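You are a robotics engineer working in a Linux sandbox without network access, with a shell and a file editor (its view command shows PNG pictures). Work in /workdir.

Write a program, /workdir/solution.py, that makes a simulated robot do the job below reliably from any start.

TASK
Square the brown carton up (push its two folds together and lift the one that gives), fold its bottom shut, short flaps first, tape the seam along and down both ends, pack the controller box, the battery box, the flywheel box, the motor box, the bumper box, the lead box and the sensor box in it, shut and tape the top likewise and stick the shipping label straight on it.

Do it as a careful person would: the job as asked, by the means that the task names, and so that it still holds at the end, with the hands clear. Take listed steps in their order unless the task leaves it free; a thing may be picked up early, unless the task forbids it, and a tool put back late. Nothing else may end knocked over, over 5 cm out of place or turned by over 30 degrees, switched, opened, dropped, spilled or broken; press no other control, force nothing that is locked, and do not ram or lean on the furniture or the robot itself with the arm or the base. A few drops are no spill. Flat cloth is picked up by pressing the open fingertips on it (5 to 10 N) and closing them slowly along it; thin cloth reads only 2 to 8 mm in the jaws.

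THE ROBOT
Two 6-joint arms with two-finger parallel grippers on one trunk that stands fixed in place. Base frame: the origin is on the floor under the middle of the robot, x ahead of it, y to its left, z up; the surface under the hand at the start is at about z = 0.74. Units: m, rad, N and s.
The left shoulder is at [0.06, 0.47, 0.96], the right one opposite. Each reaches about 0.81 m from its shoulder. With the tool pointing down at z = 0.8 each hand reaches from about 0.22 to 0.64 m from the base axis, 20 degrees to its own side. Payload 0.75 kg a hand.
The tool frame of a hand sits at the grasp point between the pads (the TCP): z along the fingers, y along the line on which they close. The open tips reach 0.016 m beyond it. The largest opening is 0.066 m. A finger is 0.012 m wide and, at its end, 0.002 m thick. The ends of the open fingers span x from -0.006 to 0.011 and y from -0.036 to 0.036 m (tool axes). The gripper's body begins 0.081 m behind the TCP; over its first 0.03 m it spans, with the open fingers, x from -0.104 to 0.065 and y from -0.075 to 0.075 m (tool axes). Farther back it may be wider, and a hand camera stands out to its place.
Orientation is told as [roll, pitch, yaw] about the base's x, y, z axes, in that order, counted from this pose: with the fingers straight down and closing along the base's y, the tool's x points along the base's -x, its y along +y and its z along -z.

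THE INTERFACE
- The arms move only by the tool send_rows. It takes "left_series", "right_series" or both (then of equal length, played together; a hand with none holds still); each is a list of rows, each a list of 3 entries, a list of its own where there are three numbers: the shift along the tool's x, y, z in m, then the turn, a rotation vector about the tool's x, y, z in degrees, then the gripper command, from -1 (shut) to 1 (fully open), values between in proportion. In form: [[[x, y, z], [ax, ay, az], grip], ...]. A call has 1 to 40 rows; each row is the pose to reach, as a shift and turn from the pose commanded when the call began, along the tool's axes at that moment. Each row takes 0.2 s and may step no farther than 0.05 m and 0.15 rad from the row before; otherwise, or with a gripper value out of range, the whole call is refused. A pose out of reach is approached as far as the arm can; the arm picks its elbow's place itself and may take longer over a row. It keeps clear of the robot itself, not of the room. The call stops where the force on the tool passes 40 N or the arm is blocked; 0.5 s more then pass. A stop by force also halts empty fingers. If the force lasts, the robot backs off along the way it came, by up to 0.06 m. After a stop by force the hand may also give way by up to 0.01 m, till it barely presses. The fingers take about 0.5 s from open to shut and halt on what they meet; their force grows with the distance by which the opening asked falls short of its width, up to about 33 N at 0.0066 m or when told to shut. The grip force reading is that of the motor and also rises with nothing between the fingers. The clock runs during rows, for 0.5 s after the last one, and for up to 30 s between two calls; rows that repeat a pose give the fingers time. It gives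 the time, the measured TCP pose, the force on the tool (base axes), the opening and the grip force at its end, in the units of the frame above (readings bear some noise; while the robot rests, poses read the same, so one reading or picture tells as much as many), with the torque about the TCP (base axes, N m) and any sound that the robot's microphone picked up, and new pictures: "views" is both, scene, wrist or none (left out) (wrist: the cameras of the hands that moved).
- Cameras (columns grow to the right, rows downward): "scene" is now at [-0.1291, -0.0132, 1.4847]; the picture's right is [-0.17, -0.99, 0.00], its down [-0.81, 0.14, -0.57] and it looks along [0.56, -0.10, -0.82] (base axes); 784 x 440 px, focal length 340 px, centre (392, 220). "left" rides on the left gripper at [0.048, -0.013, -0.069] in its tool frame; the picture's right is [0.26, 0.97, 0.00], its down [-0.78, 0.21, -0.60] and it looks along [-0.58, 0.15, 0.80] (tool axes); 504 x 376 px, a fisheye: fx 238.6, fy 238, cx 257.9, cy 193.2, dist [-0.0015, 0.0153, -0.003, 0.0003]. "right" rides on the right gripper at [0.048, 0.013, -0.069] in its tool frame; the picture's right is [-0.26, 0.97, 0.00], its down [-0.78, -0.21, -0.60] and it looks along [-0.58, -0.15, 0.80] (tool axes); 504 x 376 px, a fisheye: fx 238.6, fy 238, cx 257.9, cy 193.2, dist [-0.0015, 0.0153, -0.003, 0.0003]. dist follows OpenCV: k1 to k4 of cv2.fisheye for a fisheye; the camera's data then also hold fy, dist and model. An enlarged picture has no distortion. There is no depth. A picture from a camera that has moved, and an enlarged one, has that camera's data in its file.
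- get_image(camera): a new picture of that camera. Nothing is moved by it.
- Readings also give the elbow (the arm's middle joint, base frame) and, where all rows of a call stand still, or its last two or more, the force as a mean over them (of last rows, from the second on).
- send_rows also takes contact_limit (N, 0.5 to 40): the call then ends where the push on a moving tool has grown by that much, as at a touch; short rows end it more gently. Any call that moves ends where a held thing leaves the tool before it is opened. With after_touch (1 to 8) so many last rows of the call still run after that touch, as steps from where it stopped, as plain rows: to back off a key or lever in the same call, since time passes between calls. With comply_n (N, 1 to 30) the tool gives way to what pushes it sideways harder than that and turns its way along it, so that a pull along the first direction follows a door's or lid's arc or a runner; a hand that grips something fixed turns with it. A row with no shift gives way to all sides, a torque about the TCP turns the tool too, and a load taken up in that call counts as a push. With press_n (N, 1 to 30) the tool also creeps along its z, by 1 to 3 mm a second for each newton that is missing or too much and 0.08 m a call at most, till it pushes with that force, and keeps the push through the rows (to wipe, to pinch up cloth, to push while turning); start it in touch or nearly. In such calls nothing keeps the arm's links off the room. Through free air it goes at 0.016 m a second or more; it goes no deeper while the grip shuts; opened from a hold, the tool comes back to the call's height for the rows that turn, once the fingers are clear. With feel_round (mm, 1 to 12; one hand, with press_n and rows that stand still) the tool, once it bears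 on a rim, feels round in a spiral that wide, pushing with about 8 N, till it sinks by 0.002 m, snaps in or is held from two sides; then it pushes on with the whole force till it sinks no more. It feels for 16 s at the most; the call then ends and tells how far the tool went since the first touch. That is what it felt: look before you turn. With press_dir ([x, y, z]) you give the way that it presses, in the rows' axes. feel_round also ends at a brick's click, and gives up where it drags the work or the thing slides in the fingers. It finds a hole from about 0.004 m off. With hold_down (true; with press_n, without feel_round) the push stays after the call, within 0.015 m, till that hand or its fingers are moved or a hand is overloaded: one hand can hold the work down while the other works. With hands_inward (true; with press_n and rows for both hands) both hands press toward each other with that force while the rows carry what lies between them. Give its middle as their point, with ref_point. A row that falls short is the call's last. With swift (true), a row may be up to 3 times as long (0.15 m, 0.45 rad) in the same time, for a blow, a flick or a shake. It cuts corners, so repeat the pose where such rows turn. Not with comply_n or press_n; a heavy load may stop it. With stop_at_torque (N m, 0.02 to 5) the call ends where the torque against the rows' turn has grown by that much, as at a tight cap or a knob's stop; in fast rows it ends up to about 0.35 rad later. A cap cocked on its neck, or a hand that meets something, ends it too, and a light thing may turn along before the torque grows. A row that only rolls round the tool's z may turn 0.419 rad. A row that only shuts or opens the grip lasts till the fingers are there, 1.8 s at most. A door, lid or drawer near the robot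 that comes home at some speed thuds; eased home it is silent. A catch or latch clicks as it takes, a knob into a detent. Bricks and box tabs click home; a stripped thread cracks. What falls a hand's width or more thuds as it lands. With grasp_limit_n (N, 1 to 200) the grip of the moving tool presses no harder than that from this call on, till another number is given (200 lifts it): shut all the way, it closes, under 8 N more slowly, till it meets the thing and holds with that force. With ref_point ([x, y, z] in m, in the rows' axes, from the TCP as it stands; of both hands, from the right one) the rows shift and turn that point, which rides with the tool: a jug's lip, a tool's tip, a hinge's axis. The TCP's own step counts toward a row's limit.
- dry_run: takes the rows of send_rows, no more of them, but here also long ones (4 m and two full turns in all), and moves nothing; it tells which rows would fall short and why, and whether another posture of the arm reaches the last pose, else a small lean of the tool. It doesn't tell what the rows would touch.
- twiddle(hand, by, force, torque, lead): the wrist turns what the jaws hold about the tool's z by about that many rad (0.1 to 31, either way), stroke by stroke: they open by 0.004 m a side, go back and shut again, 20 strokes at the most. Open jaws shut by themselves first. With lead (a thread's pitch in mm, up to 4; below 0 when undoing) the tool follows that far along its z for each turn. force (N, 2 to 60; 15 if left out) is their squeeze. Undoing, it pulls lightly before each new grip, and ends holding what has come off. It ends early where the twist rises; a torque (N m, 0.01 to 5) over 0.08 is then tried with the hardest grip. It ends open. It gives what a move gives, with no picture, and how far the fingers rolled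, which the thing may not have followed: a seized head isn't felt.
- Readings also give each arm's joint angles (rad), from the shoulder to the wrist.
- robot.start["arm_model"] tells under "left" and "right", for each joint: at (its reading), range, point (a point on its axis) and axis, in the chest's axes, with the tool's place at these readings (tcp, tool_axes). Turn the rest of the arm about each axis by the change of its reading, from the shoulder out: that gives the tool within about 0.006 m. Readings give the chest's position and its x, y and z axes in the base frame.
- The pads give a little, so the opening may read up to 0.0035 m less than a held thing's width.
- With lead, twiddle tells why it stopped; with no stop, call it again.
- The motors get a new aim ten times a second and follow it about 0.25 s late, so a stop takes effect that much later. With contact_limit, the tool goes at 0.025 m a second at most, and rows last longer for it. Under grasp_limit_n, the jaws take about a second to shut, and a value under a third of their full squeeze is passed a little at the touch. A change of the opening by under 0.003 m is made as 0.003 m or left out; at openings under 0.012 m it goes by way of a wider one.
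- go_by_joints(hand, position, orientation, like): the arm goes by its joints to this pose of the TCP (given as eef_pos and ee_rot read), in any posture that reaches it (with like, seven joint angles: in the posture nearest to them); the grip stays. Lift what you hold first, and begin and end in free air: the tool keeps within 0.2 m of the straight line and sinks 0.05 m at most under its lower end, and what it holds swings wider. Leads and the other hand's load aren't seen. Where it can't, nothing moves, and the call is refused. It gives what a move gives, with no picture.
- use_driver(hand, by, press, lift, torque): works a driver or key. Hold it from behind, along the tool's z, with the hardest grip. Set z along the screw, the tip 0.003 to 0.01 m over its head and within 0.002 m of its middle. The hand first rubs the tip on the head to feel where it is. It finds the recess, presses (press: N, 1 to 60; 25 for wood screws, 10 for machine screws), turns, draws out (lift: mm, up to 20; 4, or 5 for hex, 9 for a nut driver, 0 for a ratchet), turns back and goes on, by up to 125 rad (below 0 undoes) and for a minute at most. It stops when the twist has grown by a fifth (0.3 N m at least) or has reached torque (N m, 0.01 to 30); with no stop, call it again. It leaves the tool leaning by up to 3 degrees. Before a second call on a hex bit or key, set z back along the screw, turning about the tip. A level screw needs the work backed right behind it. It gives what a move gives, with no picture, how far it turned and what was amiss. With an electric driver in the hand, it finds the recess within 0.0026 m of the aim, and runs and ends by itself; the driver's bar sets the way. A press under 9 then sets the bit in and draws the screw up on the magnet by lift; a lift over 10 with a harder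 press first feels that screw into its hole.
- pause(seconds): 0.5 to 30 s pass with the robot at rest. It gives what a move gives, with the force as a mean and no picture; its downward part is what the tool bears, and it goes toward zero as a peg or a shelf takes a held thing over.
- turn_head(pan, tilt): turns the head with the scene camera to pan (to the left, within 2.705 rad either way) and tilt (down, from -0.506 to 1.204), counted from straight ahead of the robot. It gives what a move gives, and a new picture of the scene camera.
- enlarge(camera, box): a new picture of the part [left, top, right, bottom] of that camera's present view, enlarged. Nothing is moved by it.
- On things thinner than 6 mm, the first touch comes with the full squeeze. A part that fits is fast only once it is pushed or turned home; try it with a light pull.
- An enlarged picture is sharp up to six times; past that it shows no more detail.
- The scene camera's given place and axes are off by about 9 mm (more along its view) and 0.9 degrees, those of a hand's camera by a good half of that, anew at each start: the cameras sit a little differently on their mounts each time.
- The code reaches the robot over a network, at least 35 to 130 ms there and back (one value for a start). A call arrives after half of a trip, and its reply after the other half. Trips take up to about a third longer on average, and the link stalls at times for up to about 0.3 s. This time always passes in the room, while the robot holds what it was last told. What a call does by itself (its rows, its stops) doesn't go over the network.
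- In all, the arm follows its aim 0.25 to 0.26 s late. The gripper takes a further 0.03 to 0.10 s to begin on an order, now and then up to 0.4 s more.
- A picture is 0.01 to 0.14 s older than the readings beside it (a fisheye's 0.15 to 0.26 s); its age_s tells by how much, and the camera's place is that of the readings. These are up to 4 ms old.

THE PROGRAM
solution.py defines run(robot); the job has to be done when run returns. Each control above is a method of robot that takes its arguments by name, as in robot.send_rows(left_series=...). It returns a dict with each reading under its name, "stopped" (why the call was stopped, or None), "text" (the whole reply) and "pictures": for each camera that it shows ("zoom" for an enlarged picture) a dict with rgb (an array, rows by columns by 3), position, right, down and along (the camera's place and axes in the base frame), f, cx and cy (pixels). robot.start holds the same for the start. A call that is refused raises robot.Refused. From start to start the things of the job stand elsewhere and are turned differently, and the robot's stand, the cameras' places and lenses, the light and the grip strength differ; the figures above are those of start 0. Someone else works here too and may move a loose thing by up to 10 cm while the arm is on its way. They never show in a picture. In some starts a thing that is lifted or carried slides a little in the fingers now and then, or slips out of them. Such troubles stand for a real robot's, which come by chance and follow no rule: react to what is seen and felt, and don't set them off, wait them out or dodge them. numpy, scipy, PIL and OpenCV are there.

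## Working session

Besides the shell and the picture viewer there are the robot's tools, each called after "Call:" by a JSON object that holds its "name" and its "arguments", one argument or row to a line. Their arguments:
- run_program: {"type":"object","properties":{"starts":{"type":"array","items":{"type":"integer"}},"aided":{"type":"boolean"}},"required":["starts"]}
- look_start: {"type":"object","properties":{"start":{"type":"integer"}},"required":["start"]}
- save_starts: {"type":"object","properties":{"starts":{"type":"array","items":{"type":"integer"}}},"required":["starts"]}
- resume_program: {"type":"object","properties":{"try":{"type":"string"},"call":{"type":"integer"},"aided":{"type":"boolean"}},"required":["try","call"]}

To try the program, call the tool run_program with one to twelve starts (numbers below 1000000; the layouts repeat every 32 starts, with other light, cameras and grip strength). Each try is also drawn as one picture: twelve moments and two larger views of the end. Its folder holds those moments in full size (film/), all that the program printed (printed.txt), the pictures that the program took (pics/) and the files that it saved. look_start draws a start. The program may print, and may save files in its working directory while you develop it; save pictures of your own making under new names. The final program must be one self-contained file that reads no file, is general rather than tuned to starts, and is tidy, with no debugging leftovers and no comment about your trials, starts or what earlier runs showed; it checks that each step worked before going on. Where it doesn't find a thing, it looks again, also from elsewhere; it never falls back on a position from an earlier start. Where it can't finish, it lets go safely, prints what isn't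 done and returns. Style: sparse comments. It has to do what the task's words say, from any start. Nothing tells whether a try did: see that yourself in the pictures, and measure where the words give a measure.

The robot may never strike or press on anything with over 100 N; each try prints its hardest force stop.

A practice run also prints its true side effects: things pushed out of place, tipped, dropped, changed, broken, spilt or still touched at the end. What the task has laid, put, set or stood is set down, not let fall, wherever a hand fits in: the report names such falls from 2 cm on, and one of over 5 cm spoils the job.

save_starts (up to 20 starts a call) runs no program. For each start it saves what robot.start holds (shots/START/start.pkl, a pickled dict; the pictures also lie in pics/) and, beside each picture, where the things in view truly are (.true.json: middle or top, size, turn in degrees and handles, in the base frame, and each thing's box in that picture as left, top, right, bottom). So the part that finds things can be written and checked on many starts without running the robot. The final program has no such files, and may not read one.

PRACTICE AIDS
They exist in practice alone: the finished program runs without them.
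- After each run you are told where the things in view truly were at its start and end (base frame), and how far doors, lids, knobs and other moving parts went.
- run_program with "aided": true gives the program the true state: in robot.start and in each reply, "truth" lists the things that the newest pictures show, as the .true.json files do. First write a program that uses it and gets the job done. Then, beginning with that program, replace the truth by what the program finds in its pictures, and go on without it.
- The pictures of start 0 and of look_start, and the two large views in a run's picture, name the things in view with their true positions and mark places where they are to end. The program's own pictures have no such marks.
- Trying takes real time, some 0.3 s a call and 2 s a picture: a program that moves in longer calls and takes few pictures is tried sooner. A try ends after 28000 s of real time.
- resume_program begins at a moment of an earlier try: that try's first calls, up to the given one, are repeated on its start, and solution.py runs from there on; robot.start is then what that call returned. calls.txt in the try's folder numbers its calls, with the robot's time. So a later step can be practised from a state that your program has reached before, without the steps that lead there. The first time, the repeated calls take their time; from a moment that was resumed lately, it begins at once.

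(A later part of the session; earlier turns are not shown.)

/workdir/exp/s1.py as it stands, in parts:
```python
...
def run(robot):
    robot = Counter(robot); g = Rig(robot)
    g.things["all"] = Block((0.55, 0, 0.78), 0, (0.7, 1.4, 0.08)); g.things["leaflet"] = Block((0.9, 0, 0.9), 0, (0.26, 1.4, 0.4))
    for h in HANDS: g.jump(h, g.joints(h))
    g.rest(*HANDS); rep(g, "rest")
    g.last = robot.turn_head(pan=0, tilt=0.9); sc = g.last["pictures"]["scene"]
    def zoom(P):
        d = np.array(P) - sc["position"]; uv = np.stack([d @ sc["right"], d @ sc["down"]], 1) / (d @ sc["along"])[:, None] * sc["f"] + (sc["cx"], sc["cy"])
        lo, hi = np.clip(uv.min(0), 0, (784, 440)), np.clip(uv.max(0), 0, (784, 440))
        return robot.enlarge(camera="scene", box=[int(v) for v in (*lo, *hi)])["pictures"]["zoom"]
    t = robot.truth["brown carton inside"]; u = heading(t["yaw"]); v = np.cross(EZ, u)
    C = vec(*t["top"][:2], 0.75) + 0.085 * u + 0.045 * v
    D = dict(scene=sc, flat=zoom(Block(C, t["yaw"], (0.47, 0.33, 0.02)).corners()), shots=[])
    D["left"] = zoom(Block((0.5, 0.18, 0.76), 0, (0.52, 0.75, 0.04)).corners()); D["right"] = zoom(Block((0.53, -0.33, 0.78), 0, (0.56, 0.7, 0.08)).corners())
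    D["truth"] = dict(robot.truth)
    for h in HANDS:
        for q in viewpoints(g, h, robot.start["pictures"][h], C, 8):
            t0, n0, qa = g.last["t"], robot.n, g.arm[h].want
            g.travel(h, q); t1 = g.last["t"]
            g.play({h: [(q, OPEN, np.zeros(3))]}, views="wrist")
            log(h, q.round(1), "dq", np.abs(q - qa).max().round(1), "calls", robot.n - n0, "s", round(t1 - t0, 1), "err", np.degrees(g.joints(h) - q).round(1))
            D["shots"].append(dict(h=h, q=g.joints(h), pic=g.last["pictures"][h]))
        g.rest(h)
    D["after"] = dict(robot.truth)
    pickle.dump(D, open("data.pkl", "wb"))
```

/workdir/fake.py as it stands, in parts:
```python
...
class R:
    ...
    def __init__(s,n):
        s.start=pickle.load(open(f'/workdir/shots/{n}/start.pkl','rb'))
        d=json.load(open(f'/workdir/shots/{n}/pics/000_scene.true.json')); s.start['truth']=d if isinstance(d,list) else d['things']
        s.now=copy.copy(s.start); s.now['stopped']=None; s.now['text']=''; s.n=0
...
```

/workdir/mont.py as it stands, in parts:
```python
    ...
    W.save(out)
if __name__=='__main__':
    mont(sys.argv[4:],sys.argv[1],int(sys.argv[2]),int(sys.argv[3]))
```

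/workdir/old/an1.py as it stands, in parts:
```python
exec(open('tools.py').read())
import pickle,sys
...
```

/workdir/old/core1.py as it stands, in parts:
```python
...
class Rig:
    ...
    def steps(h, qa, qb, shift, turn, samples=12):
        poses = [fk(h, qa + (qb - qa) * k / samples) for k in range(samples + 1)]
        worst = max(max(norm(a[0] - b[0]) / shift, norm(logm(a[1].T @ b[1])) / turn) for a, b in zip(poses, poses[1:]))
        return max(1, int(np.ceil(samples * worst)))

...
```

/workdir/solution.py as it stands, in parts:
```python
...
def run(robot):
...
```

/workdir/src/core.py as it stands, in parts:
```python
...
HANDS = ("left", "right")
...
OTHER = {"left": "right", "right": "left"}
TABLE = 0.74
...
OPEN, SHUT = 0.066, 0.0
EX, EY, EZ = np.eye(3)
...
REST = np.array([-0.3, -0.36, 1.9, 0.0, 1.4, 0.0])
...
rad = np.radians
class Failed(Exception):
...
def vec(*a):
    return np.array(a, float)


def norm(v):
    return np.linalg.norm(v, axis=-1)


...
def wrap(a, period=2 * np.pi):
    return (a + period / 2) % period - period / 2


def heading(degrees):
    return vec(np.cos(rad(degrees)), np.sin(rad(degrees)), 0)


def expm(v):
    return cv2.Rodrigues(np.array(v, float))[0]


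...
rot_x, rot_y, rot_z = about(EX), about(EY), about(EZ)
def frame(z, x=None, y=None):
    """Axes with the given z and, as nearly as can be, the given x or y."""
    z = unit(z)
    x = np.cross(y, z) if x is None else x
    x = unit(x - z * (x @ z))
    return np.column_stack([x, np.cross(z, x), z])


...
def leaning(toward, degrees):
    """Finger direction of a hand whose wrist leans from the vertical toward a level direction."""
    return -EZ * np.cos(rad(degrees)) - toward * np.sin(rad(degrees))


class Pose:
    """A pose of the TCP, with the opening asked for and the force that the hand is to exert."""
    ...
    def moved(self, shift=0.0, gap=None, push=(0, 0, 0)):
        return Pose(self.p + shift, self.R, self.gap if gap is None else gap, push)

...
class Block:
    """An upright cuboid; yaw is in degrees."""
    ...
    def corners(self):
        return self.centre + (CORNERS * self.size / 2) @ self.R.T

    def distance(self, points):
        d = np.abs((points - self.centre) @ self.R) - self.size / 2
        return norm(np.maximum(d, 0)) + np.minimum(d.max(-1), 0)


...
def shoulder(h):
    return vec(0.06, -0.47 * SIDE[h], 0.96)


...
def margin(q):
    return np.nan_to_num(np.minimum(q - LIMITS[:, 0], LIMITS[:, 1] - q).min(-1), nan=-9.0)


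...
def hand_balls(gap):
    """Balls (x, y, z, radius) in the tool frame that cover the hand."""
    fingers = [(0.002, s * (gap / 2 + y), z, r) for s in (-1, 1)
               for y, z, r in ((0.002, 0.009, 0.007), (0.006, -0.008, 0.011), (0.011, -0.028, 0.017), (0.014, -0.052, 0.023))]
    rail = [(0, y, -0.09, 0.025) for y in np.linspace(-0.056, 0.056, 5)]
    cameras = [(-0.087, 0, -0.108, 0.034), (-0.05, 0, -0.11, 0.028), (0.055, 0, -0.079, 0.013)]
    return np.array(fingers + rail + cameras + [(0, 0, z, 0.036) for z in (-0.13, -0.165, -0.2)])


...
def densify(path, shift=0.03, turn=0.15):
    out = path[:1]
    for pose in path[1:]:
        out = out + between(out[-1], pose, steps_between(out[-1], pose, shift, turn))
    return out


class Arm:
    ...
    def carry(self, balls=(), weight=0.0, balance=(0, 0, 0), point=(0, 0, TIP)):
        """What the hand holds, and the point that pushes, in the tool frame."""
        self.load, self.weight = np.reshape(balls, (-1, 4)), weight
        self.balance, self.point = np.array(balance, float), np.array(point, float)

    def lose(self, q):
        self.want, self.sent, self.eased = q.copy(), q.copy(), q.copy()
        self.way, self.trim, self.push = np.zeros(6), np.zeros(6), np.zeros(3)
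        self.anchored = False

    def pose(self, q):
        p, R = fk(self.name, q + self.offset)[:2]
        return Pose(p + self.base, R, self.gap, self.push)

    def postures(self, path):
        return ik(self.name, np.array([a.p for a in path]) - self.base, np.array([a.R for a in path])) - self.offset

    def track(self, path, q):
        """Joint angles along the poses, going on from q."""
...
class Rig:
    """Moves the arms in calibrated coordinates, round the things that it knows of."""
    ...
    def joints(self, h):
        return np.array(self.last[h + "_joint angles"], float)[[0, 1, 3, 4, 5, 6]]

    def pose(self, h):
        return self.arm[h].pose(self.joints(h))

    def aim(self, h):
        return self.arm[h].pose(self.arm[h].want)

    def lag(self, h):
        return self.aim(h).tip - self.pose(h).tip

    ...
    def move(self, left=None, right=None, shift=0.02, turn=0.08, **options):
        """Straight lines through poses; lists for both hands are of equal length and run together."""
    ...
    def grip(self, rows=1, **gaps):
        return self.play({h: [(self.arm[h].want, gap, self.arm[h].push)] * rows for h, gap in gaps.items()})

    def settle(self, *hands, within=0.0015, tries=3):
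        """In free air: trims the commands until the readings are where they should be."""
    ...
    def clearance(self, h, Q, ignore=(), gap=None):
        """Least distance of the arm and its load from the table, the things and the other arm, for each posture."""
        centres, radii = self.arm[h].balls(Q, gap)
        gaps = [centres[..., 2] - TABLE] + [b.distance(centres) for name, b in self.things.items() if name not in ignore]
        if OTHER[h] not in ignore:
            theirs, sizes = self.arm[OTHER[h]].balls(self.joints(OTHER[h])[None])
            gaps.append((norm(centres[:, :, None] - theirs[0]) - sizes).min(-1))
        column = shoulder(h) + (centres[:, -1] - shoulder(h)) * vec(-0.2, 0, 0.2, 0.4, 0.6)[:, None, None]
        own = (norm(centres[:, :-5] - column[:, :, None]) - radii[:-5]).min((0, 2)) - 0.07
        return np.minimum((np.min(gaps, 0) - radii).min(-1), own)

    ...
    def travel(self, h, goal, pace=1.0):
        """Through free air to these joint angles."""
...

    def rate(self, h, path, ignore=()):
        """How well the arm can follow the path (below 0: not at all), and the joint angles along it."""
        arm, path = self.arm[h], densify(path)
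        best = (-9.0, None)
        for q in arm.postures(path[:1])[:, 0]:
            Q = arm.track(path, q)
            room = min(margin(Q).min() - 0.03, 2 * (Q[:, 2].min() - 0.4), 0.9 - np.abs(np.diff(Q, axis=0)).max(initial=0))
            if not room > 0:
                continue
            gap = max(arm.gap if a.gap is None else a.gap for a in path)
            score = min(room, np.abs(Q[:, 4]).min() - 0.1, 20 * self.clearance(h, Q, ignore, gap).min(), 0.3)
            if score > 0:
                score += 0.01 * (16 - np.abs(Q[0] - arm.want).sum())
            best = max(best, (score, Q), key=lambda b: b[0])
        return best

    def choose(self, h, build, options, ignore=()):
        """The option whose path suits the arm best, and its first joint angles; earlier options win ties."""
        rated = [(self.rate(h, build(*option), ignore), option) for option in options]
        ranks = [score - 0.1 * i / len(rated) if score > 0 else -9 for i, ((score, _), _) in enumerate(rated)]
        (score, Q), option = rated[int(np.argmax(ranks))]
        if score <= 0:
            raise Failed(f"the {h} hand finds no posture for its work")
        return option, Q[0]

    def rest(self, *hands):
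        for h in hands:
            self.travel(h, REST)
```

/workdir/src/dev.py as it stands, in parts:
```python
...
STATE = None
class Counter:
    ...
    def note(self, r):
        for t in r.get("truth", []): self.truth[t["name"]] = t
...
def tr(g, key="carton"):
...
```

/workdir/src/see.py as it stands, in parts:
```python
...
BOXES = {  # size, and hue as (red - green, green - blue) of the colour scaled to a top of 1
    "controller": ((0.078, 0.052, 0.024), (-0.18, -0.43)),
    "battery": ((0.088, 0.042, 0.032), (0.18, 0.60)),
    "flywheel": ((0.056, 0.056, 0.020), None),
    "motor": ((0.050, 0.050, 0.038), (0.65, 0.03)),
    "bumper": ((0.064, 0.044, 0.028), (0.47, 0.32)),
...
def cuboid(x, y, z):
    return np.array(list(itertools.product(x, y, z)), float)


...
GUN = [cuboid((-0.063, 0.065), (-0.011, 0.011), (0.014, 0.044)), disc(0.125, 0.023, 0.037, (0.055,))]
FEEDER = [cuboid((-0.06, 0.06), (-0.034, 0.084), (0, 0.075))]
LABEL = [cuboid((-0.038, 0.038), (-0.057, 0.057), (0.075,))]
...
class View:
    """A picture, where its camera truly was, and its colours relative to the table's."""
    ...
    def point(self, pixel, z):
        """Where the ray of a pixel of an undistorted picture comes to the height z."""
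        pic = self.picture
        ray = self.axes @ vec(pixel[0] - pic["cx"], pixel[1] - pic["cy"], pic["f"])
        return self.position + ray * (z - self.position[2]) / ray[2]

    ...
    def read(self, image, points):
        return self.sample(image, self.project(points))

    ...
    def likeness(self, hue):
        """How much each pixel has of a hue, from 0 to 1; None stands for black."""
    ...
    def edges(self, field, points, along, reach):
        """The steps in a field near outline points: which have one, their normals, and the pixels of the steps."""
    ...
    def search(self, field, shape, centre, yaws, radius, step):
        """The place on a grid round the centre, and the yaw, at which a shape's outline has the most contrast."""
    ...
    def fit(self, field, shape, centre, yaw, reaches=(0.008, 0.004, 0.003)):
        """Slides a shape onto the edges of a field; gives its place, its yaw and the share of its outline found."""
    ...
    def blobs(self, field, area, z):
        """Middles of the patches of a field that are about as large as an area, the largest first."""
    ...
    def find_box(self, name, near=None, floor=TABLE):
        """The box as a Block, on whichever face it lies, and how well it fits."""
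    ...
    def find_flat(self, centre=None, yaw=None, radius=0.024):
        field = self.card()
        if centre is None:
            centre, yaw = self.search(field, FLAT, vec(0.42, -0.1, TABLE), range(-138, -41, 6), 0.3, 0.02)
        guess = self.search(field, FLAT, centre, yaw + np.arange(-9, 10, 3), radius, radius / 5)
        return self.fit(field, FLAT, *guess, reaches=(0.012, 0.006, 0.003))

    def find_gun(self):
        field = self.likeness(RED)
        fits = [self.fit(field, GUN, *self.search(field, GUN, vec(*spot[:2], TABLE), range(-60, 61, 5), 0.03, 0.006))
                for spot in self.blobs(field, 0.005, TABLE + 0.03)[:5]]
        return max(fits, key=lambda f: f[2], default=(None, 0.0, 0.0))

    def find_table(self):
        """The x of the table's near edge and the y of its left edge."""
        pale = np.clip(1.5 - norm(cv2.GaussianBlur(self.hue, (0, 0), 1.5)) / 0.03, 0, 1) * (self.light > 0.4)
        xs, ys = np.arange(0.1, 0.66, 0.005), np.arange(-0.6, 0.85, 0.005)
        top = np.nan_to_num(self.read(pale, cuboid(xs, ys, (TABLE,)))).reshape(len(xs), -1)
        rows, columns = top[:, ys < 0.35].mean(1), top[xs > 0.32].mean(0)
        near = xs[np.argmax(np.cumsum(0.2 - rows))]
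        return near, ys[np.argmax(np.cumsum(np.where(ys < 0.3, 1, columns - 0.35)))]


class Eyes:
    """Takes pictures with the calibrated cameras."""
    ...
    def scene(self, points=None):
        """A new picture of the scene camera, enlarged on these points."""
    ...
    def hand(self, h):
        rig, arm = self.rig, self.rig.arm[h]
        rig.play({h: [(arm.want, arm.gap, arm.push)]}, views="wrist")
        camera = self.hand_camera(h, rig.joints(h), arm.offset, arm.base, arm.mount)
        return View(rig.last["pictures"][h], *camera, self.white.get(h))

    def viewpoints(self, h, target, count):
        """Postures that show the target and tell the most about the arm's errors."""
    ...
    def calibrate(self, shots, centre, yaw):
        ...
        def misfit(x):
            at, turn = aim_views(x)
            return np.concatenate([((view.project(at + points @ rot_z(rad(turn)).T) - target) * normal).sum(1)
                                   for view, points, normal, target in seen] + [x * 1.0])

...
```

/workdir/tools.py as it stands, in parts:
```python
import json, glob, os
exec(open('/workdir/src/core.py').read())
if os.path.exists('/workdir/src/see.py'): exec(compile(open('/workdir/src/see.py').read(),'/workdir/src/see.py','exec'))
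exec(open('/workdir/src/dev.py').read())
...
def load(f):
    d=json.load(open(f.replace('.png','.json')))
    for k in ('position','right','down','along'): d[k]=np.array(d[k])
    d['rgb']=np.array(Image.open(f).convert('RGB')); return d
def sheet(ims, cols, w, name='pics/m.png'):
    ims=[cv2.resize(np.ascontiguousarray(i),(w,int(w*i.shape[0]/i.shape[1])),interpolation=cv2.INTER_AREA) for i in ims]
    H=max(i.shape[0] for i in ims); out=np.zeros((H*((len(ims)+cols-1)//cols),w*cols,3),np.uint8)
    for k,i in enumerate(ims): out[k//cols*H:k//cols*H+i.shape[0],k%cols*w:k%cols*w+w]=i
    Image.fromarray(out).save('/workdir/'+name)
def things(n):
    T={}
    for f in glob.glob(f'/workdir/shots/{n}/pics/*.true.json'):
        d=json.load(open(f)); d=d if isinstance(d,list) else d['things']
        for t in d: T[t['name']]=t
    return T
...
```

```bash
cd /workdir && python3 - <<'EOF'
s=open('src/core.py').read()
s=s.replace('''    fingers = [(0.002, s * (gap / 2 + y), z, r) for s in (-1, 1)
               for y, z, r in ((0.002, 0.009, 0.007), (0.006, -0.008, 0.011), (0.011, -0.028, 0.017), (0.014, -0.052, 0.023))]''',
'''    fingers = [(0.002, s * (gap / 2 + y), z, r) for y, z, r in
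               ((-0.001, 0.009, 0.007), (0.001, -0.008, 0.011), (0.003, -0.028, 0.017), (0.006, -0.052, 0.023)) for s in (-1, 1)]''')
s=s.replace('''        gaps = [centres[..., 2] - TABLE] + [b''','''        height = centres[..., 2] - TABLE + 0.015 * (np.arange(len(radii)) < 4)
        gaps = [height] + [b''')
a=s.index("    def rate(self"); b=s.index("    def rest(self")
s=s[:a]+'''    def rate(self, h, path, ignore=()):
        """How well the arm can follow a path (0: not at all), and the joint angles to begin it with."""
        arm, best = self.arm[h], (0.0, None)
        if not margin(arm.postures(path)).max(0).min() > 0.03:
            return best
        path = densify(path)
        gap = max(arm.gap if a.gap is None else a.gap for a in path)
        for q in arm.postures(path[:1])[:, 0]:
            Q = arm.track(path, q)
            joints = min(margin(Q).min() - 0.03, Q[:, 2].min() - 0.4, 0.3)
            wrist = min(np.abs(Q[:, 4]).min() - 0.1, 0.9 - np.abs(np.diff(Q, axis=0)).max(initial=0), 0.3)
            room = min(20 * self.clearance(h, Q, ignore, gap).min(), 0.3) if joints > 0 and wrist > 0 else 0
            if room > 0:
                score = 1 + np.sqrt(0.3 * vec(joints, wrist, room)).sum() - 0.005 * np.abs(q - arm.want).sum()
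                best = max(best, (score, q), key=lambda b: b[0])
        return best

    def ranked(self, h, build, options, cost=None, ignore=()):
        """(option, first joint angles) for the options whose paths the arm can follow, the best first."""
        rated = [(*self.rate(h, build(*option), ignore), option) for option in options]
        rated = [(score - (cost(*option) if cost else 0), option, q) for score, q, option in rated if score]
        return [(option, q) for _, option, q in sorted(rated, key=lambda r: -r[0])]

    def choose(self, h, build, options, cost=None, ignore=()):
        found = self.ranked(h, build, options, cost, ignore)
        if not found:
            raise Failed(f"the {h} hand finds no posture for its work")
        return found[0]

'''+s[b:]
s=s.replace('''    def distance(self, points):''','''    def gap(self, other):
        """The clear width between two footprints, along the best of their sides' directions."""
        axes = np.hstack([self.R[:, :2], other.R[:, :2]])
        spans = sum(b.size[:2] / 2 @ np.abs(b.R[:, :2].T @ axes) for b in (self, other))
        return (np.abs((self.centre - other.centre) @ axes) - spans).max()

    def distance(self, points):''')
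open('src/core.py','w').write(s)
s=open('src/see.py').read()
s=s.replace('''    def find_table(self)''','''    def find_label(self):
        """The label on its feeder: found by the dark feeder, placed by its own edges."""
        dark, pale = self.likeness(None), np.clip((self.light - 0.4) / 0.4, 0, 1)
        fits = []
        for spot in self.blobs(dark, 0.016, TABLE + 0.04)[:5]:
            guess = self.search(dark, FEEDER, vec(*spot[:2], TABLE), range(-130, -45, 6), 0.048, 0.008)
            guess = self.search(pale, LABEL, guess[0], guess[1] + np.arange(-12, 13, 3), 0.018, 0.003)
            fits.append(self.fit(pale, LABEL, *guess, reaches=(0.004, 0.003)))
        return max(fits, key=lambda f: f[2], default=(None, 0.0, 0.0))

    def find_table(self)''')
s=s.replace("FEEDER = [cuboid((-0.06, 0.06), (-0.034, 0.084), (0, 0.075))]","FEEDER = [cuboid((-0.06, 0.06), (-0.034, 0.075), (0, 0.072))]")
s=s.replace("[x * 1.0]","[x]")
open('src/see.py','w').write(s)
EOF
cat > src/job.py <<'EOF'


# ------------------------------------------------------------------ the job

BODY = vec(0.248, 0.178, 0.109)
STATIONS = {"bottom": (vec(0.378, -0.13, 0), 130), "turn": (vec(0.39, -0.05, 0), 112),
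            "pack": (vec(0.375, -0.03, 0), 122), "top": (vec(0.43, -0.15, 0), 130)}


def on_table(centre, yaw, size):
    return Block((*centre[:2], TABLE + size[2] / 2), yaw, size)


def across(box, turn):
    """The width of a box between jaws that are turned so far from its length."""
    return box.size[1 - int(round(turn / 90)) % 2]


def box_grasp(box, turn, lean, slide=0.0):
    """The open hand round a box, its x turned from the box's length, its wrist leaning that way."""
    way = heading(box.yaw + turn)
    R = frame(leaning(way, lean), x=way)
    pad = box.centre + slide * way
    pad[2] = max(pad[2], box.top - box.size[2] + 0.005 + 0.01 * np.cos(rad(lean)) + 0.008 * abs(np.sin(rad(lean))))
    gap = across(box, turn) / np.cos(rad(wrap(turn, 90))) + 0.024
    return Pose(pad - 0.006 * R[:, 2], R, min(OPEN, gap))


def pick_path(box, *how):
    grasp = box_grasp(box, *how)
    return [grasp.moved(0.025 * EZ - 0.055 * grasp.R[:, 2]), grasp.moved(0.028 * EZ), grasp, grasp.moved(0.06 * EZ)]


def put_path(box, *how):
    grasp = box_grasp(box, *how)
    return [grasp.moved(0.06 * EZ), grasp]


class Job:
    def __init__(self, robot):
        self.rig = Rig(robot)
        self.things = self.rig.things
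        self.eyes = self.flat = self.gun = self.label = self.edges = None

    # -------------------------------------------------------------- looking

    def calibrate(self):
        rig = self.rig
        self.things["leaflet"] = Block((0.92, 0, 0.9), 0, (0.4, 0.7, 0.4))
        self.things["clutter"] = Block((0.55, 0, 0.78), 0, (0.7, 1.4, 0.08))
        rig.rest(*HANDS)
        eyes = self.eyes = Eyes(rig)
        for _ in range(3):
            centre, yaw, _ = eyes.scene().find_flat()
            frame_points = on_table(centre, yaw, (0.47, 0.33, 0.01)).corners()
            shots = [("scene", None, eyes.scene(frame_points))]
            centre, yaw, _ = shots[0][2].find_flat(centre, yaw)
            for h in HANDS:
                views = []
                for q in eyes.viewpoints(h, centre, 8):
                    rig.travel(h, q)
                    views.append((h, eyes.hand(h), rig.joints(h)))
                rig.rest(h)
                eyes.white[h] = np.median([view.white for _, view, _ in views], 0)
                shots += [(h, q, View(view.picture, view.position, view.axes, eyes.white[h])) for _, view, q in views]
            pickle.dump(([(h, q, v.picture) for h, q, v in shots], eyes.whole, rig.robot.truth), open("cal.dat", "wb"))  #D
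            (centre, yaw), shares = eyes.calibrate(shots, centre, yaw)
            now = eyes.scene(frame_points).find_flat(centre, yaw)
            if np.median(shares) > 0.4 and now[2] > 0.5 and norm(now[0] - centre) < 0.004:
                self.flat = now[:2]
                del self.things["clutter"]
                return
        raise Failed("the cameras cannot be calibrated on the flat carton")

    def floor_at(self, point):
        return TABLE + 0.011 * ("flat" in self.things and self.things["flat"].distance(vec(*point[:2], TABLE + 0.005)) < 0)

    def spot_box(self, view, name, near=None):
        box, share = view.find_box(name, near, TABLE if near is None else self.floor_at(near))
        if near is None and box and self.floor_at(box.centre) > TABLE:
            box, share = view.find_box(name, box.centre, self.floor_at(box.centre))
        cmp_box(self.rig, name, box, share, near is not None)  #D
        if share > 0.5:
            self.things[name] = box
        return share > 0.5

    def survey(self):
        """Finds the table's edges and all the things of the job."""
        eyes = self.eyes
        self.edges = eyes.scene().find_table()
        left = eyes.scene(cuboid((0.24, 0.72), (-0.2, self.edges[1]), (TABLE,)))
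        right = eyes.scene(cuboid((0.26, 0.8), (-0.66, 0.0), (TABLE, TABLE + 0.08)))
        self.note_flat(eyes.scene(on_table(*self.flat, (0.6, 0.46, 0.01)).corners()))
        for name in BOXES:
            if not self.spot_box(left, name) and not self.spot_box(right, name):
                self.seek_box(name)
        self.note_gun(right)
        self.note_label(right)
        cmp_all(self)  #D

    def note_flat(self, view):
        centre, yaw, share = view.find_flat()
        if share < 0.45:
            raise Failed("the flat carton is not to be seen")
        self.flat, self.things["flat"] = (centre, yaw), on_table(centre, yaw, (0.41, 0.273, 0.012))

    def note_gun(self, view):
        centre, yaw, share = view.find_gun()
        if share > 0.4:
            self.gun = centre, yaw
            self.things["handle"] = on_table(centre, yaw, (0.13, 0.024, 0.046))
            self.things["roll"] = on_table(centre + rot_z(rad(yaw)) @ vec(0.155, 0.013, 0), yaw, (0.175, 0.115, 0.06))
        return share > 0.4

    def note_label(self, view):
        centre, yaw, share = view.find_label()
        if share > 0.5:
            self.label = centre, yaw
            self.things["feeder"] = on_table(centre + 0.02 * heading(yaw + 90), yaw, (0.12, 0.11, 0.075))
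        return share > 0.5

    def seek_box(self, name):
        """Looks for a box all over the table, with the arms out of the way."""
        self.rig.rest(*HANDS)
        for y in (0.3, -0.05, -0.4):
            if self.spot_box(self.eyes.scene(cuboid((0.22, 0.75), (y - 0.33, y + 0.33), (TABLE,))), name):
                return
        raise Failed(f"the {name} box is not to be seen")

    # -------------------------------------------------------------- boxes

    def grasps(self, h, name):
        box = self.things[name]
        options = [(turn + skew, lean) for turn in (0, 90, 180, 270) for skew in (0, -15, 15, -30, 30) for lean in range(-50, 61, 10)
                   if across(box, turn) / np.cos(rad(skew)) + 0.014 * np.tan(rad(abs(skew))) < 0.06 and (not skew or abs(lean) >= 30)]
        return self.rig.ranked(h, lambda *how: pick_path(box, *how), options, ignore=(name, "flat", "leaflet"),
                               cost=lambda turn, lean: 0.02 * abs(wrap(turn, 90)) + 0.003 * abs(lean))

    def take(self, h, name, how, q):
        """Takes a box up; False if it is no longer where it was, or not in the jaws."""
        rig, planned = self.rig, self.things[name]
        rig.grip(**{h: box_grasp(planned, *how).gap})
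        rig.travel(h, q)
        seen = self.spot_box(self.eyes.hand(h), name, planned.centre)
        box = self.things[name]
        turned = wrap(box.yaw - planned.yaw, 90 if box.size[0] == box.size[1] else 180)
        if not seen or box.size[2] != planned.size[2] or abs(turned) > 15:
            self.seek_box(name)
            return False
        box = Block(box.centre, planned.yaw + turned, box.size)
        _, above, grasp, lifted = pick_path(box, *how)
        rig.move(**{h: above}, shift=0.012)
        rig.settle(h)
        if rig.move(**{h: grasp}, shift=0.007):
            rig.grip(3, **{h: SHUT})
        cmp_grasp(rig, h, name, box, how)  #D
        width = across(box, how[0])
        holds = abs(rig.width(h) - width + 0.0015) < 0.004
        rig.move(**{h: lifted.moved(gap=SHUT) if holds else [rig.aim(h).moved(gap=grasp.gap), lifted]}, shift=0.012)
        if not holds or abs(rig.width(h) - width + 0.0015) > 0.004:
            self.seek_box(name)
            return False
        length = box.size[:2].sum() - width
        middles = [box.centre + k * (length - width) / 2 * heading(box.yaw + how[0]) for k in (-1, 1)]
        rig.arm[h].carry([(*(p - grasp.p) @ grasp.R, 0.55 * width) for p in middles], weight=0.8)
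        self.things[name] = Block((0, 0, -1), 0, (length, width, box.size[2]))
        return True

    def put(self, h, name, spot, lean, slide, q):
        """Sets the box in the hand down; False if it was lost on the way."""
        rig = self.rig
        above, down = put_path(spot, 0, lean, slide)
        rig.travel(h, q, pace=0.8)
        holds = rig.width(h) > spot.size[1] - 0.008
        if holds:
            rig.move(**{h: down.moved(0.012 * EZ, SHUT)}, shift=0.012)
            rig.settle(h)
            rig.move(**{h: down.moved(-0.002 * EZ, SHUT)}, shift=0.004)
            holds = rig.width(h) > spot.size[1] - 0.008
        rig.arm[h].carry()
        rig.grip(2, **{h: down.gap})
        rig.move(**{h: above}, shift=0.012)
        self.things[name] = spot
        cmp_box(rig, name, spot, 1, "put")  #D
        if not holds:
            self.seek_box(name)
        return holds

    def shift_box(self, name, spots):
        """Moves a box to the first of the spots (hand, centre, yaw) that suits; False if there is none."""
        box, rig = self.things[name], self.rig
        others = [self.things[k] for k in BOXES if k != name and k in self.things]
        for h in HANDS:
            mine = [(centre, yaw) for hand, centre, yaw in spots if hand == h]
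            for (turn, lean), q in (self.grasps(h, name) if mine else [])[:8]:
                width = across(box, turn)
                size = vec(box.size[:2].sum() - width, width, box.size[2])
                for centre, yaw in mine:
                    spot = Block((*centre[:2], self.floor_at(centre) + size[2] / 2), yaw, size)
                    if any(min(jaws(spot).gap(b), jaws(b).gap(spot)) < 0 or spot.gap(b) < 0.012 for b in others):
                        continue
                    score, there = rig.rate(h, put_path(spot, 0, lean), ignore=(name, "flat", OTHER[h]))
                    if score > 1.6:
                        log("shift", name, h, turn, lean, spot.centre, yaw)  #D
                        rig.rest(OTHER[h])
                        if self.take(h, name, (turn, lean), q):
                            self.put(h, name, spot, lean, 0.0, there)
                        return True
        return False

    def work_room(self):
        """The parts of the table that the carton and the hands will need."""
        centre, yaw = self.flat
        return ([on_table(centre - 0.25 * heading(yaw), yaw, (0.12, 0.15, 0.1)), on_table(centre, yaw, (0.43, 0.3, 0.1))]
                + [on_table(at, axis, BODY + (0.07 + 0.16 * (k == "top"), 0.07, 0)) for k, (at, axis) in STATIONS.items()])

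    def parking(self, name):
        near, left = self.edges
        box, room, spots = self.things[name], self.work_room(), []
        for centre in cuboid(np.arange(near + 0.05, 0.62, 0.015), np.arange(0.12, min(left - 0.04, 0.56), 0.015), (0,)):
            for yaw in (0, 180, 90, 270):
                spot = on_table(centre, yaw, box.size)
                if min(spot.gap(b) for b in room) > 0.005 and spot.corners()[:, 1].max() < left - 0.02:
                    spots.append(("left", centre, yaw))
        return sorted(spots, key=lambda s: norm(s[1][:2] - (0.33, 0.47)) + 0.03 * (s[2] % 180 > 0))

    def clear(self):
        """Moves the boxes out of the carton's way, to where the left hand can get them."""
        relay = [("right", vec(x, y, 0), yaw) for x, y in ((0.37, 0.0), (0.4, 0.02), (0.34, -0.03), (0.42, -0.03)) for yaw in range(0, 360, 30)]
        for _ in range(30):
            room = self.work_room()
            astray = [k for k in BOXES if min(self.things[k].gap(b) for b in room) < 0 or not self.grasps("left", k)]
            if not astray:
                self.rig.rest(*HANDS)
                before = {k: self.things[k].centre for k in BOXES}
                self.survey()
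                if all(norm(self.things[k].centre - before[k]) < 0.015 for k in BOXES):
                    return
                continue
            astray.sort(key=lambda k: (self.floor_at(self.things[k].centre) == TABLE, -self.things[k].centre[1]))
            near = sorted(set(BOXES) - set(astray), key=lambda k: min(self.things[k].gap(self.things[a]) for a in astray))
            if not (any(self.shift_box(k, self.parking(k)) for k in astray) or any(self.shift_box(k, relay) for k in astray)
                    or any(self.shift_box(k, self.parking(k)) for k in near[:2])):
                break
        raise Failed("the boxes cannot be cleared out of the way")


def jaws(box):
    return Block(box.centre, box.yaw, (0.03, box.size[1] + 0.052, 0.1))
EOF
cat >> src/dev.py <<'EOF'
def cmp_box(g, name, box, share, tag):
    t = g.robot.truth.get(name + " box")
    if box is None or t is None: log("   see", name, "none" if box is None else box.centre, round(share, 2), tag)
    elif tag is not False or share < 0.7: log("   see", name, {True: "near", False: "far"}.get(tag, tag), ((box.centre - t["centre"]) * 1000).round(), f"yaw {wrap(box.yaw - t['yaw'], 90):.0f} share {share:.2f}")
def cmp_grasp(g, h, name, box, how):
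    t = g.robot.truth.get(name + " box"); a = g.pose(h)
    if t: log("   grasp", name, h, how, "finger-truth y", round((a.p - t["centre"]) @ a.R[:, 1] * 1000), "box", ((box.centre - t["centre"]) * 1000).round(), "lag", (g.lag(h) * 1000).round(), "w", round((g.width(h) - across(box, how[0])) * 1000, 1))
def cmp_all(j):
    T = j.rig.robot.truth
    if not T: return
    out = [f"{k[:3]}{((j.things[k].centre - T[k + ' box']['centre'])[:2] * 1000).round()}{wrap(j.things[k].yaw - T[k + ' box']['yaw'], 90):.0f}" for k in BOXES if k + " box" in T]
    t = T.get("red tape gun")
    if t and j.gun: out.append(f"gun{((j.gun[0] - t['handles'][0])[:2] * 1000).round()}{j.gun[1] - t['yaw']:.0f}")
    t = T.get("shipping label")
    if t: out.append(f"label{((j.label[0] - t['centre'])[:2] * 1000).round()}{j.label[1] - t['yaw']:.0f}" if j.label else "NO LABEL")
    log("survey", " ".join(out), np.round(j.edges, 2))
def freeze(o, memo):
    if isinstance(o, Counter): return ("__robot__",)
    if type(o).__name__ in globals() and type(o).__module__ == __name__:
        if id(o) in memo: return ("__ref__", id(o))
        memo[id(o)] = 1
        return ("__obj__", type(o).__name__, id(o), freeze(o.__dict__, memo))
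    if isinstance(o, dict):
        if id(o) in memo: return ("__ref__", id(o))
        memo[id(o)] = o
        return ("__dict__", id(o), {k: (v * 0 if k == "rgb" else {} if k == "pictures" else freeze(v, memo)) for k, v in o.items()})
    if isinstance(o, (list, tuple)): return ("__seq__", type(o), [freeze(v, memo) for v in o])
    return o
def thaw(o, memo, robot):
    if not isinstance(o, tuple): return o
    if o[0] == "__robot__": return robot
    if o[0] == "__ref__": return memo[o[1]]
    if o[0] == "__seq__": return o[1](thaw(v, memo, robot) for v in o[2])
    if o[0] == "__dict__":
        d = memo[o[1]] = {}; d.update({k: thaw(v, memo, robot) for k, v in o[2].items()}); return d
    x = memo[o[2]] = object.__new__(globals()[o[1]]); x.__dict__ = thaw(o[3], memo, robot); return x
def ck(j, name):
    import zlib
    r = j.rig.robot; open(f"{name}.ck", "wb").write(zlib.compress(pickle.dumps((r.n, name, r.truth, freeze(j, {}))))); log(f"CK {name} #{r.n} t={j.rig.last['t']:.0f}")
def snap(j, P=(0.4, -0.05, 0.85), r=0.2, key="carton"):
    j.eyes.scene(Block(P, 0, (r, 2 * r, r)).corners())
    if key: tr(j.rig, key)
def dev_run(robot, steps):
    import zlib
    robot = Counter(robot)
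    if STATE:
        robot.n, name, robot.truth, st = pickle.loads(zlib.decompress(STATE)); robot.note(robot.start); j = thaw(st, {}, robot)
        if name in steps: steps = steps[steps.index(name) + 1:]
    else: j = Job(robot)
    try:
        for s in steps:
            if s == STOP: break
            (getattr(j, s) if hasattr(j, s) else lambda: globals()[s](j))(); ck(j, s)
        log("DONE")
    except Exception:
        log("FAIL", "".join(traceback.format_exc().splitlines(True)[-9:]))
STOP = None
EOF
cat > mk.sh <<'EOF'
#!/bin/bash
# mk.sh "step1 step2 ..." [resume.ck] [extra.py]
cd /workdir; cat src/core.py src/see.py src/job.py src/dev.py $3 > solution.py
python3 - "$1" "$2" <<'PY'
import sys,pickle,zlib
f=open('solution.py','a'); f.write('\ndef run(robot): dev_run(robot, %r)\n'%sys.argv[1].split())
if sys.argv[2]:
    b=open(sys.argv[2],'rb').read(); f.write('STATE = %r\n'%b); print('resume',sys.argv[2].split('/')[1],'at call',pickle.loads(zlib.decompress(b))[0])
PY
python3 -m pyflakes solution.py 2>/dev/null | grep -i undefined; python3 -c "compile(open('solution.py').read(),'s','exec')"
EOF
cat > /tmp/a.py <<'EOF'
# offline planning check of clear() with true positions
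exec(open('tools.py').read()); exec(compile(open('src/job.py').read(),'src/job.py','exec'))
import types,time
log=lambda *a: None
EDG=[[0.23, 0.5], [0.23, 0.44], [0.25, 0.51], [0.25, 0.55], [0.23, 0.5], [0.22, 0.5], [0.29, 0.61], [0.29, 0.59], [0.23, 0.42], [0.22, 0.65], [0.26, 0.45], [0.23, 0.53], [0.26, 0.55], [0.29, 0.56], [0.23, 0.5], [0.25, 0.55]]
def world(n):
    T=things(n); j=Job(types.SimpleNamespace(start=pickle.load(open(f'shots/{n}/start.pkl','rb')))); g=j.rig; g.last=dict(g.last)
    for h in HANDS: g.last[h+'_joint angles']=np.insert(REST,2,0); g.arm[h].lose(REST)
    g.rest=lambda *a: None; j.survey=lambda: None; j.edges=EDG[n]
    t=T['brown carton inside']; u=heading(t['yaw']); j.flat=(vec(*t['top'][:2],TABLE)+.085*u+.045*np.cross(EZ,u),t['yaw']); j.things['flat']=on_table(*j.flat,(.41,.273,.012))
    for k in BOXES:
        if k+' box' in T: t=T[k+' box']; j.things[k]=Block(t['centre'],t['yaw'],t['size'])
        else: j.things[k]=on_table(vec(.6,-.1,0),30,BOXES[k][0])
    return j
if __name__=='__main__':
  ims=[]
  for n in range(16):
    j=world(n); out=[]; t0=time.time(); im=np.full((240,420,3),255,np.uint8)
    def poly(b,c,th=1): P=b.corners()[[0,2,6,4]]; cv2.polylines(im,[np.int32(np.c_[(.68-P[:,1])*400,(.75-P[:,0])*400])],True,c,th)
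    for k in BOXES: poly(j.things[k],(180,180,180))
    j.take=lambda h,name,how,q: out.append(f'{name[:3]}{h[0]}{how}') or True
    j.put=lambda h,name,spot,*a: j.things.__setitem__(name,spot)
    try: j.clear()
    except Failed as e: out.append('FAIL')
    print(n,' '.join(out).replace(', ',','),round(time.time()-t0))
    for b in j.work_room(): poly(b,(200,150,80))
    for k in BOXES: poly(j.things[k],(0,0,255),2)
    poly(Block((j.edges[0]+.3,j.edges[1]-.64,0),0,(.6,1.28,0)),(0,150,0)); ims.append(im)
  sheet(ims,4,420)
EOF
cp /tmp/a.py plan1.py; python3 plan1.py
```

```text
0 motl(270,0) flyr(90,30) flyl(0,10) lear(0,10) leal(180,10) 5
1 buml(180,0) conl(180,10) motl(270,0) flyr(180,30) flyl(0,10) 5
2 conl(0,20) motl(270,0) leal(0,30) 4
3 senl(90,0) conl(180,10) 3
4 motl(270,0) batl(0,0) flyr(90,40) flyl(0,10) 4
5 motl(90,0) batl(180,10) conl(180,0) flyl(270,30) senl(90,0) buml(0,0) buml(0,0) buml(0,0) buml(0,0) buml(0,0) buml(0,0) buml(0,0) buml(0,0) buml(0,0) buml(0,0) buml(0,0) buml(0,0) buml(0,0) buml(0,0) buml(0,0) buml(0,0) buml(0,0) buml(0,0) buml(0,0) buml(0,0) buml(0,0) buml(0,0) buml(0,0) buml(0,0) buml(0,0) FAIL 41
6 conl(180,0) senl(90,10) buml(0,40) 4
7 senl(270,0) buml(180,10) lear(0,40) leal(0,10) conl(180,0) motl(180,0) motl(90,0) motl(90,0) motl(90,0) motl(90,0) motl(90,0) motl(90,0) motl(90,0) motl(90,0) motl(90,0) motl(90,0) motl(90,0) motl(90,0) motl(90,0) motl(90,0) motl(90,0) motl(90,0) motl(90,0) motl(90,0) motl(90,0) motl(90,0) motl(90,0) motl(90,0) motl(90,0) motl(90,0) FAIL 39
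8 motl(90,0) conr(180,40) conl(0,10) 3
9 batl(0,0) 2
10 senl(0,0) motl(0,0) lear(180,40) leal(0,10) 4
11 batl(180,0) lear(180,50) leal(0,10) 3
12 conl(0,0) lear(180,30) leal(0,10) 3
13  1
14 motl(90,0) flyl(90,30) 3
15 lear(15,50) leal(0,10) flyl(0,30) buml(180,0) batl(180,0) batl(180,0) batl(180,0) batl(180,0) batl(180,0) batl(180,0) batl(180,0) batl(180,0) batl(180,0) batl(180,0) batl(180,0) batl(180,0) batl(180,0) batl(180,0) batl(180,0) batl(180,0) batl(180,0) batl(180,0) batl(180,0) batl(180,0) batl(180,0) batl(180,0) batl(180,0) batl(180,0) batl(180,0) batl(180,0) FAIL 39
```

View /workdir/pics/m.png

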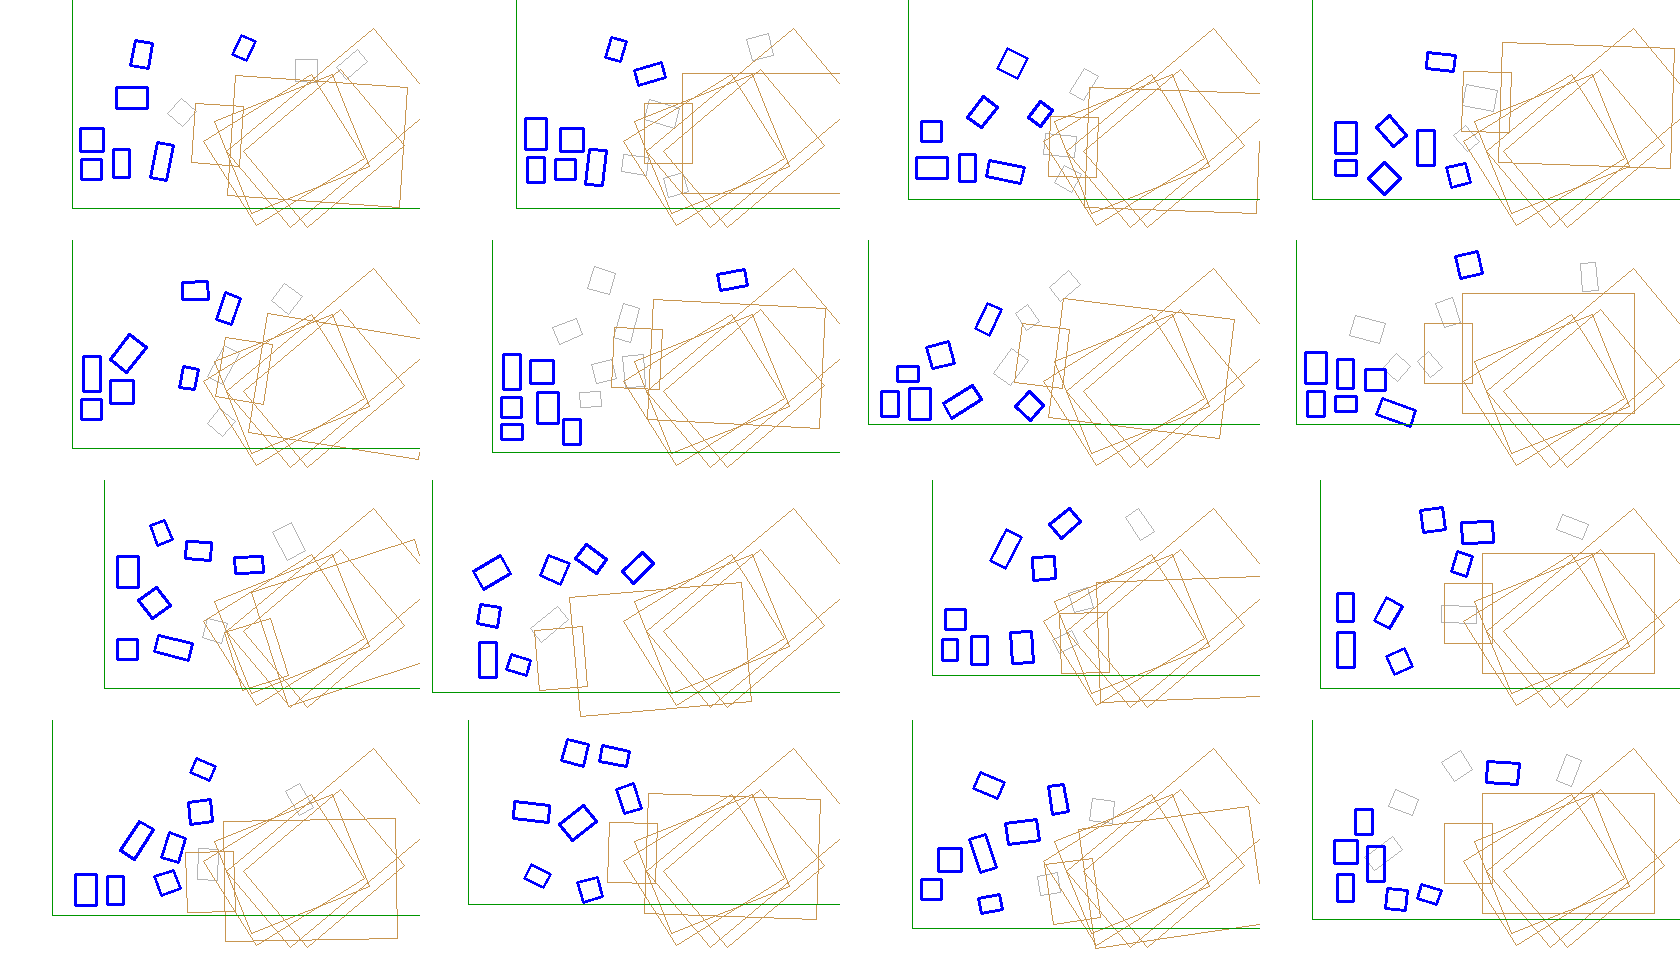

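```bash
cd /workdir && python3 - <<'EOF'
s=open('src/job.py').read()
a=s.index("def box_grasp"); b=s.index("def pick_path")
s=s[:a]+'''def span(box, turn, roll):
    """The widest that jaws can close on a box which they meet askew."""
    skew = rad(abs(wrap(turn, 90)))
    return across(box, turn) / np.cos(skew) / np.cos(rad(roll)) + 0.014 * np.tan(skew)


def box_grasp(box, turn, lean, roll=0, slide=0.0):
    """The open hand round a box, its x turned from the box's length, its wrist leaning that way."""
    way = heading(box.yaw + turn)
    R = expm(way * rad(roll)) @ frame(leaning(way, lean), x=way)
    pad = box.centre + slide * way
    lowest = 0.005 + 0.01 * np.cos(rad(lean)) + 0.008 * abs(np.sin(rad(lean))) + 0.015 * abs(np.sin(rad(roll)))
    pad[2] = max(pad[2], box.top - box.size[2] + lowest)
    return Pose(pad - 0.006 * R[:, 2], R, min(OPEN, span(box, turn, roll) + 0.024))


def jaws(box):
    return Block(box.centre, box.yaw, (0.03, box.size[1] + 0.052, 0.1))


'''+s[b:]
s=s[:s.rindex("\n\ndef jaws(box):")]
a=s.index("    def grasps("); b=s.index("    def take(")
s=s[:a]+'''    def grasps(self, h, name, askew=False):
        box = self.things[name]
        tilts = list(itertools.product((0, -15, 15, -30, 30), (0, -12, 12))) if askew else [(0, 0)]
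        options = [(turn + skew, lean, roll) for turn in (0, 90, 180, 270) for skew, roll in tilts
                   for lean in (-30, -20, -10, 0, 10, 20, 30, 38, 45) if span(box, turn + skew, roll) < 0.0605]
        return self.rig.ranked(h, lambda *how: pick_path(box, *how), options, ignore=(name, "flat", "leaflet", OTHER[h]),
                               cost=lambda turn, lean, roll: 0.015 * abs(wrap(turn, 90)) + 0.003 * abs(lean) + 0.03 * abs(roll))

    def holds(self, h, box, how):
        return across(box, how[0]) - 0.006 < self.rig.width(h) < span(box, how[0], how[2]) + 0.003

'''+s[b:]
s=s.replace('''        holds = abs(rig.width(h) - width + 0.0015) < 0.004
''','''        holds = self.holds(h, box, how)
''').replace("if not holds or abs(rig.width(h) - width + 0.0015) > 0.004:","if not (holds and self.holds(h, box, how)):")
s=s.replace("def put(self, h, name, spot, lean, slide, q):","def put(self, h, name, spot, how, q):").replace("put_path(spot, 0, lean, slide)","put_path(spot, 0, *how[1:])")
a=s.index("    def shift_box("); b=s.index("    def work_room(")
s=s[:a]+'''    def shift_box(self, h, name, spots, askew=False):
        """Moves a box to the first of the spots (centre, yaw) that suits; False if there is none."""
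        box, rig = self.things[name], self.rig
        others = [self.things[k] for k in BOXES if k != name]
        for how, q in self.grasps(h, name, askew)[:6]:
            width = across(box, how[0])
            size = vec(box.size[:2].sum() - width, width, box.size[2])
            for centre, yaw in spots:
                spot = Block((*centre[:2], self.floor_at(centre) + size[2] / 2), yaw, size)
                if any(min(jaws(spot).gap(b), jaws(b).gap(spot)) < 0 or spot.gap(b) < 0.012 for b in others):
                    continue
                score, there = rig.rate(h, put_path(spot, 0, *how[1:]), ignore=(name, "flat", OTHER[h]))
                if score > 1.6:
                    log("shift", name, h, how, spot.centre, yaw)  #D
                    rig.rest(OTHER[h])
                    if self.take(h, name, how, q):
                        self.put(h, name, spot, how, there)
                    return True
        return False

'''+s[b:]
a=s.index("    def parking(")
s=s[:a]+'''    def parking(self, name, room):
        """Spots outside the room, those with the most space round them and in easy reach first."""
        (near, left), spots = self.edges, []
        others = [self.things[k] for k in BOXES if k != name]
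        for centre in cuboid(np.arange(near + 0.05, 0.62, 0.015), np.arange(0.12, min(left - 0.04, 0.58), 0.015), (0,)):
            for yaw in (0, 90):
                spot = on_table(centre, yaw, self.things[name].size)
                rim = min(left - spot.corners()[:, 1].max(), spot.corners()[:, 0].min() - near)
                if rim > 0.018 and min(spot.gap(b) for b in room) > 0.005:
                    reach = norm(centre[:2] - shoulder("left")[:2])
                    cost = (0.4 * max(reach - 0.42, 0) - 0.1 * centre[1] - min(rim, 0.045)
                            - min(0.04, *(spot.gap(b) for b in others)) + 0.01 * (yaw > 0))
                    spots += [(cost, centre, yaw), (cost, centre, yaw + 180)]
        return [spot[1:] for spot in sorted(spots, key=lambda spot: spot[0])]

    def clear(self):
        """Moves the boxes out of the carton's way, to where the left hand can get them."""
        relay = [(vec(x, y, 0), yaw) for x, y in ((0.37, 0.0), (0.4, 0.02), (0.34, -0.03), (0.42, -0.03)) for yaw in range(0, 360, 30)]
        for _ in range(30):
            room = self.work_room()
            astray = [k for k in BOXES if min(self.things[k].gap(b) for b in room) < 0 or not self.grasps("left", k)]
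            if not astray:
                self.rig.rest(*HANDS)
                before = {k: self.things[k].centre for k in BOXES}
                self.survey()
                if all(norm(self.things[k].centre - before[k]) < 0.015 for k in BOXES):
                    return
                continue
            astray.sort(key=lambda k: (self.floor_at(self.things[k].centre) == TABLE, -self.things[k].centre[1]))
            beside = [k for k in BOXES if any(k != a and self.things[k].gap(self.things[a]) < 0.04 for a in astray)]
            if not (any(self.shift_box("left", k, self.parking(k, room)) for k in astray)
                    or any(self.shift_box(h, k, relay, askew) for askew in (False, True) for k in astray for h in HANDS[::-1])
                    or any(self.shift_box("left", k, self.parking(k, room)) for k in beside)):
                break
        raise Failed("the boxes cannot be cleared out of the way")
'''
open('src/job.py','w').write(s)
EOF
python3 plan1.py | cut -c1-200; ./mk.sh "calibrate survey clear"
```

```text
0 motl(270,0,0) flyr(90,30,0) flyl(0,10,0) lear(0,10,0) leal(180,10,0) 2
1 buml(180,0,0) conl(180,10,0) motl(270,0,0) flyr(180,30,0) flyl(0,10,0) 2
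2 conl(0,20,0) motl(270,0,0) leal(0,30,0) 1
3 senl(90,0,0) conl(180,10,0) 1
4 motl(270,0,0) batl(0,0,0) flyr(90,38,0) flyl(0,10,0) 2
5 motl(90,0,0) batl(180,10,0) conl(180,0,0) lear(-30,38,12) leal(0,10,0) 2
6 conl(180,0,0) senl(90,10,0) buml(0,38,0) 1
7 senl(270,0,0) buml(180,10,0) lear(0,45,0) leal(0,10,0) flyl(270,45,12) flyl(90,10,0) 3
8 motl(90,0,0) conr(180,38,0) conl(0,10,0) 1
9 batl(0,0,0) 1
10 senl(0,0,0) motl(0,0,0) lear(180,38,0) leal(0,10,0) 2
11 batl(180,0,0) lear(180,45,0) leal(0,10,0) conl(15,-30,0) conl(180,10,0) 2
12 conl(0,0,0) lear(180,30,0) leal(0,10,0) 1
13 leal(30,38,0) leal(180,0,0) 1
14 motl(90,0,0) flyl(90,30,0) 1
15 conl(15,38,-12) conl(180,0,0) lear(15,45,0) leal(0,10,0) 2
```

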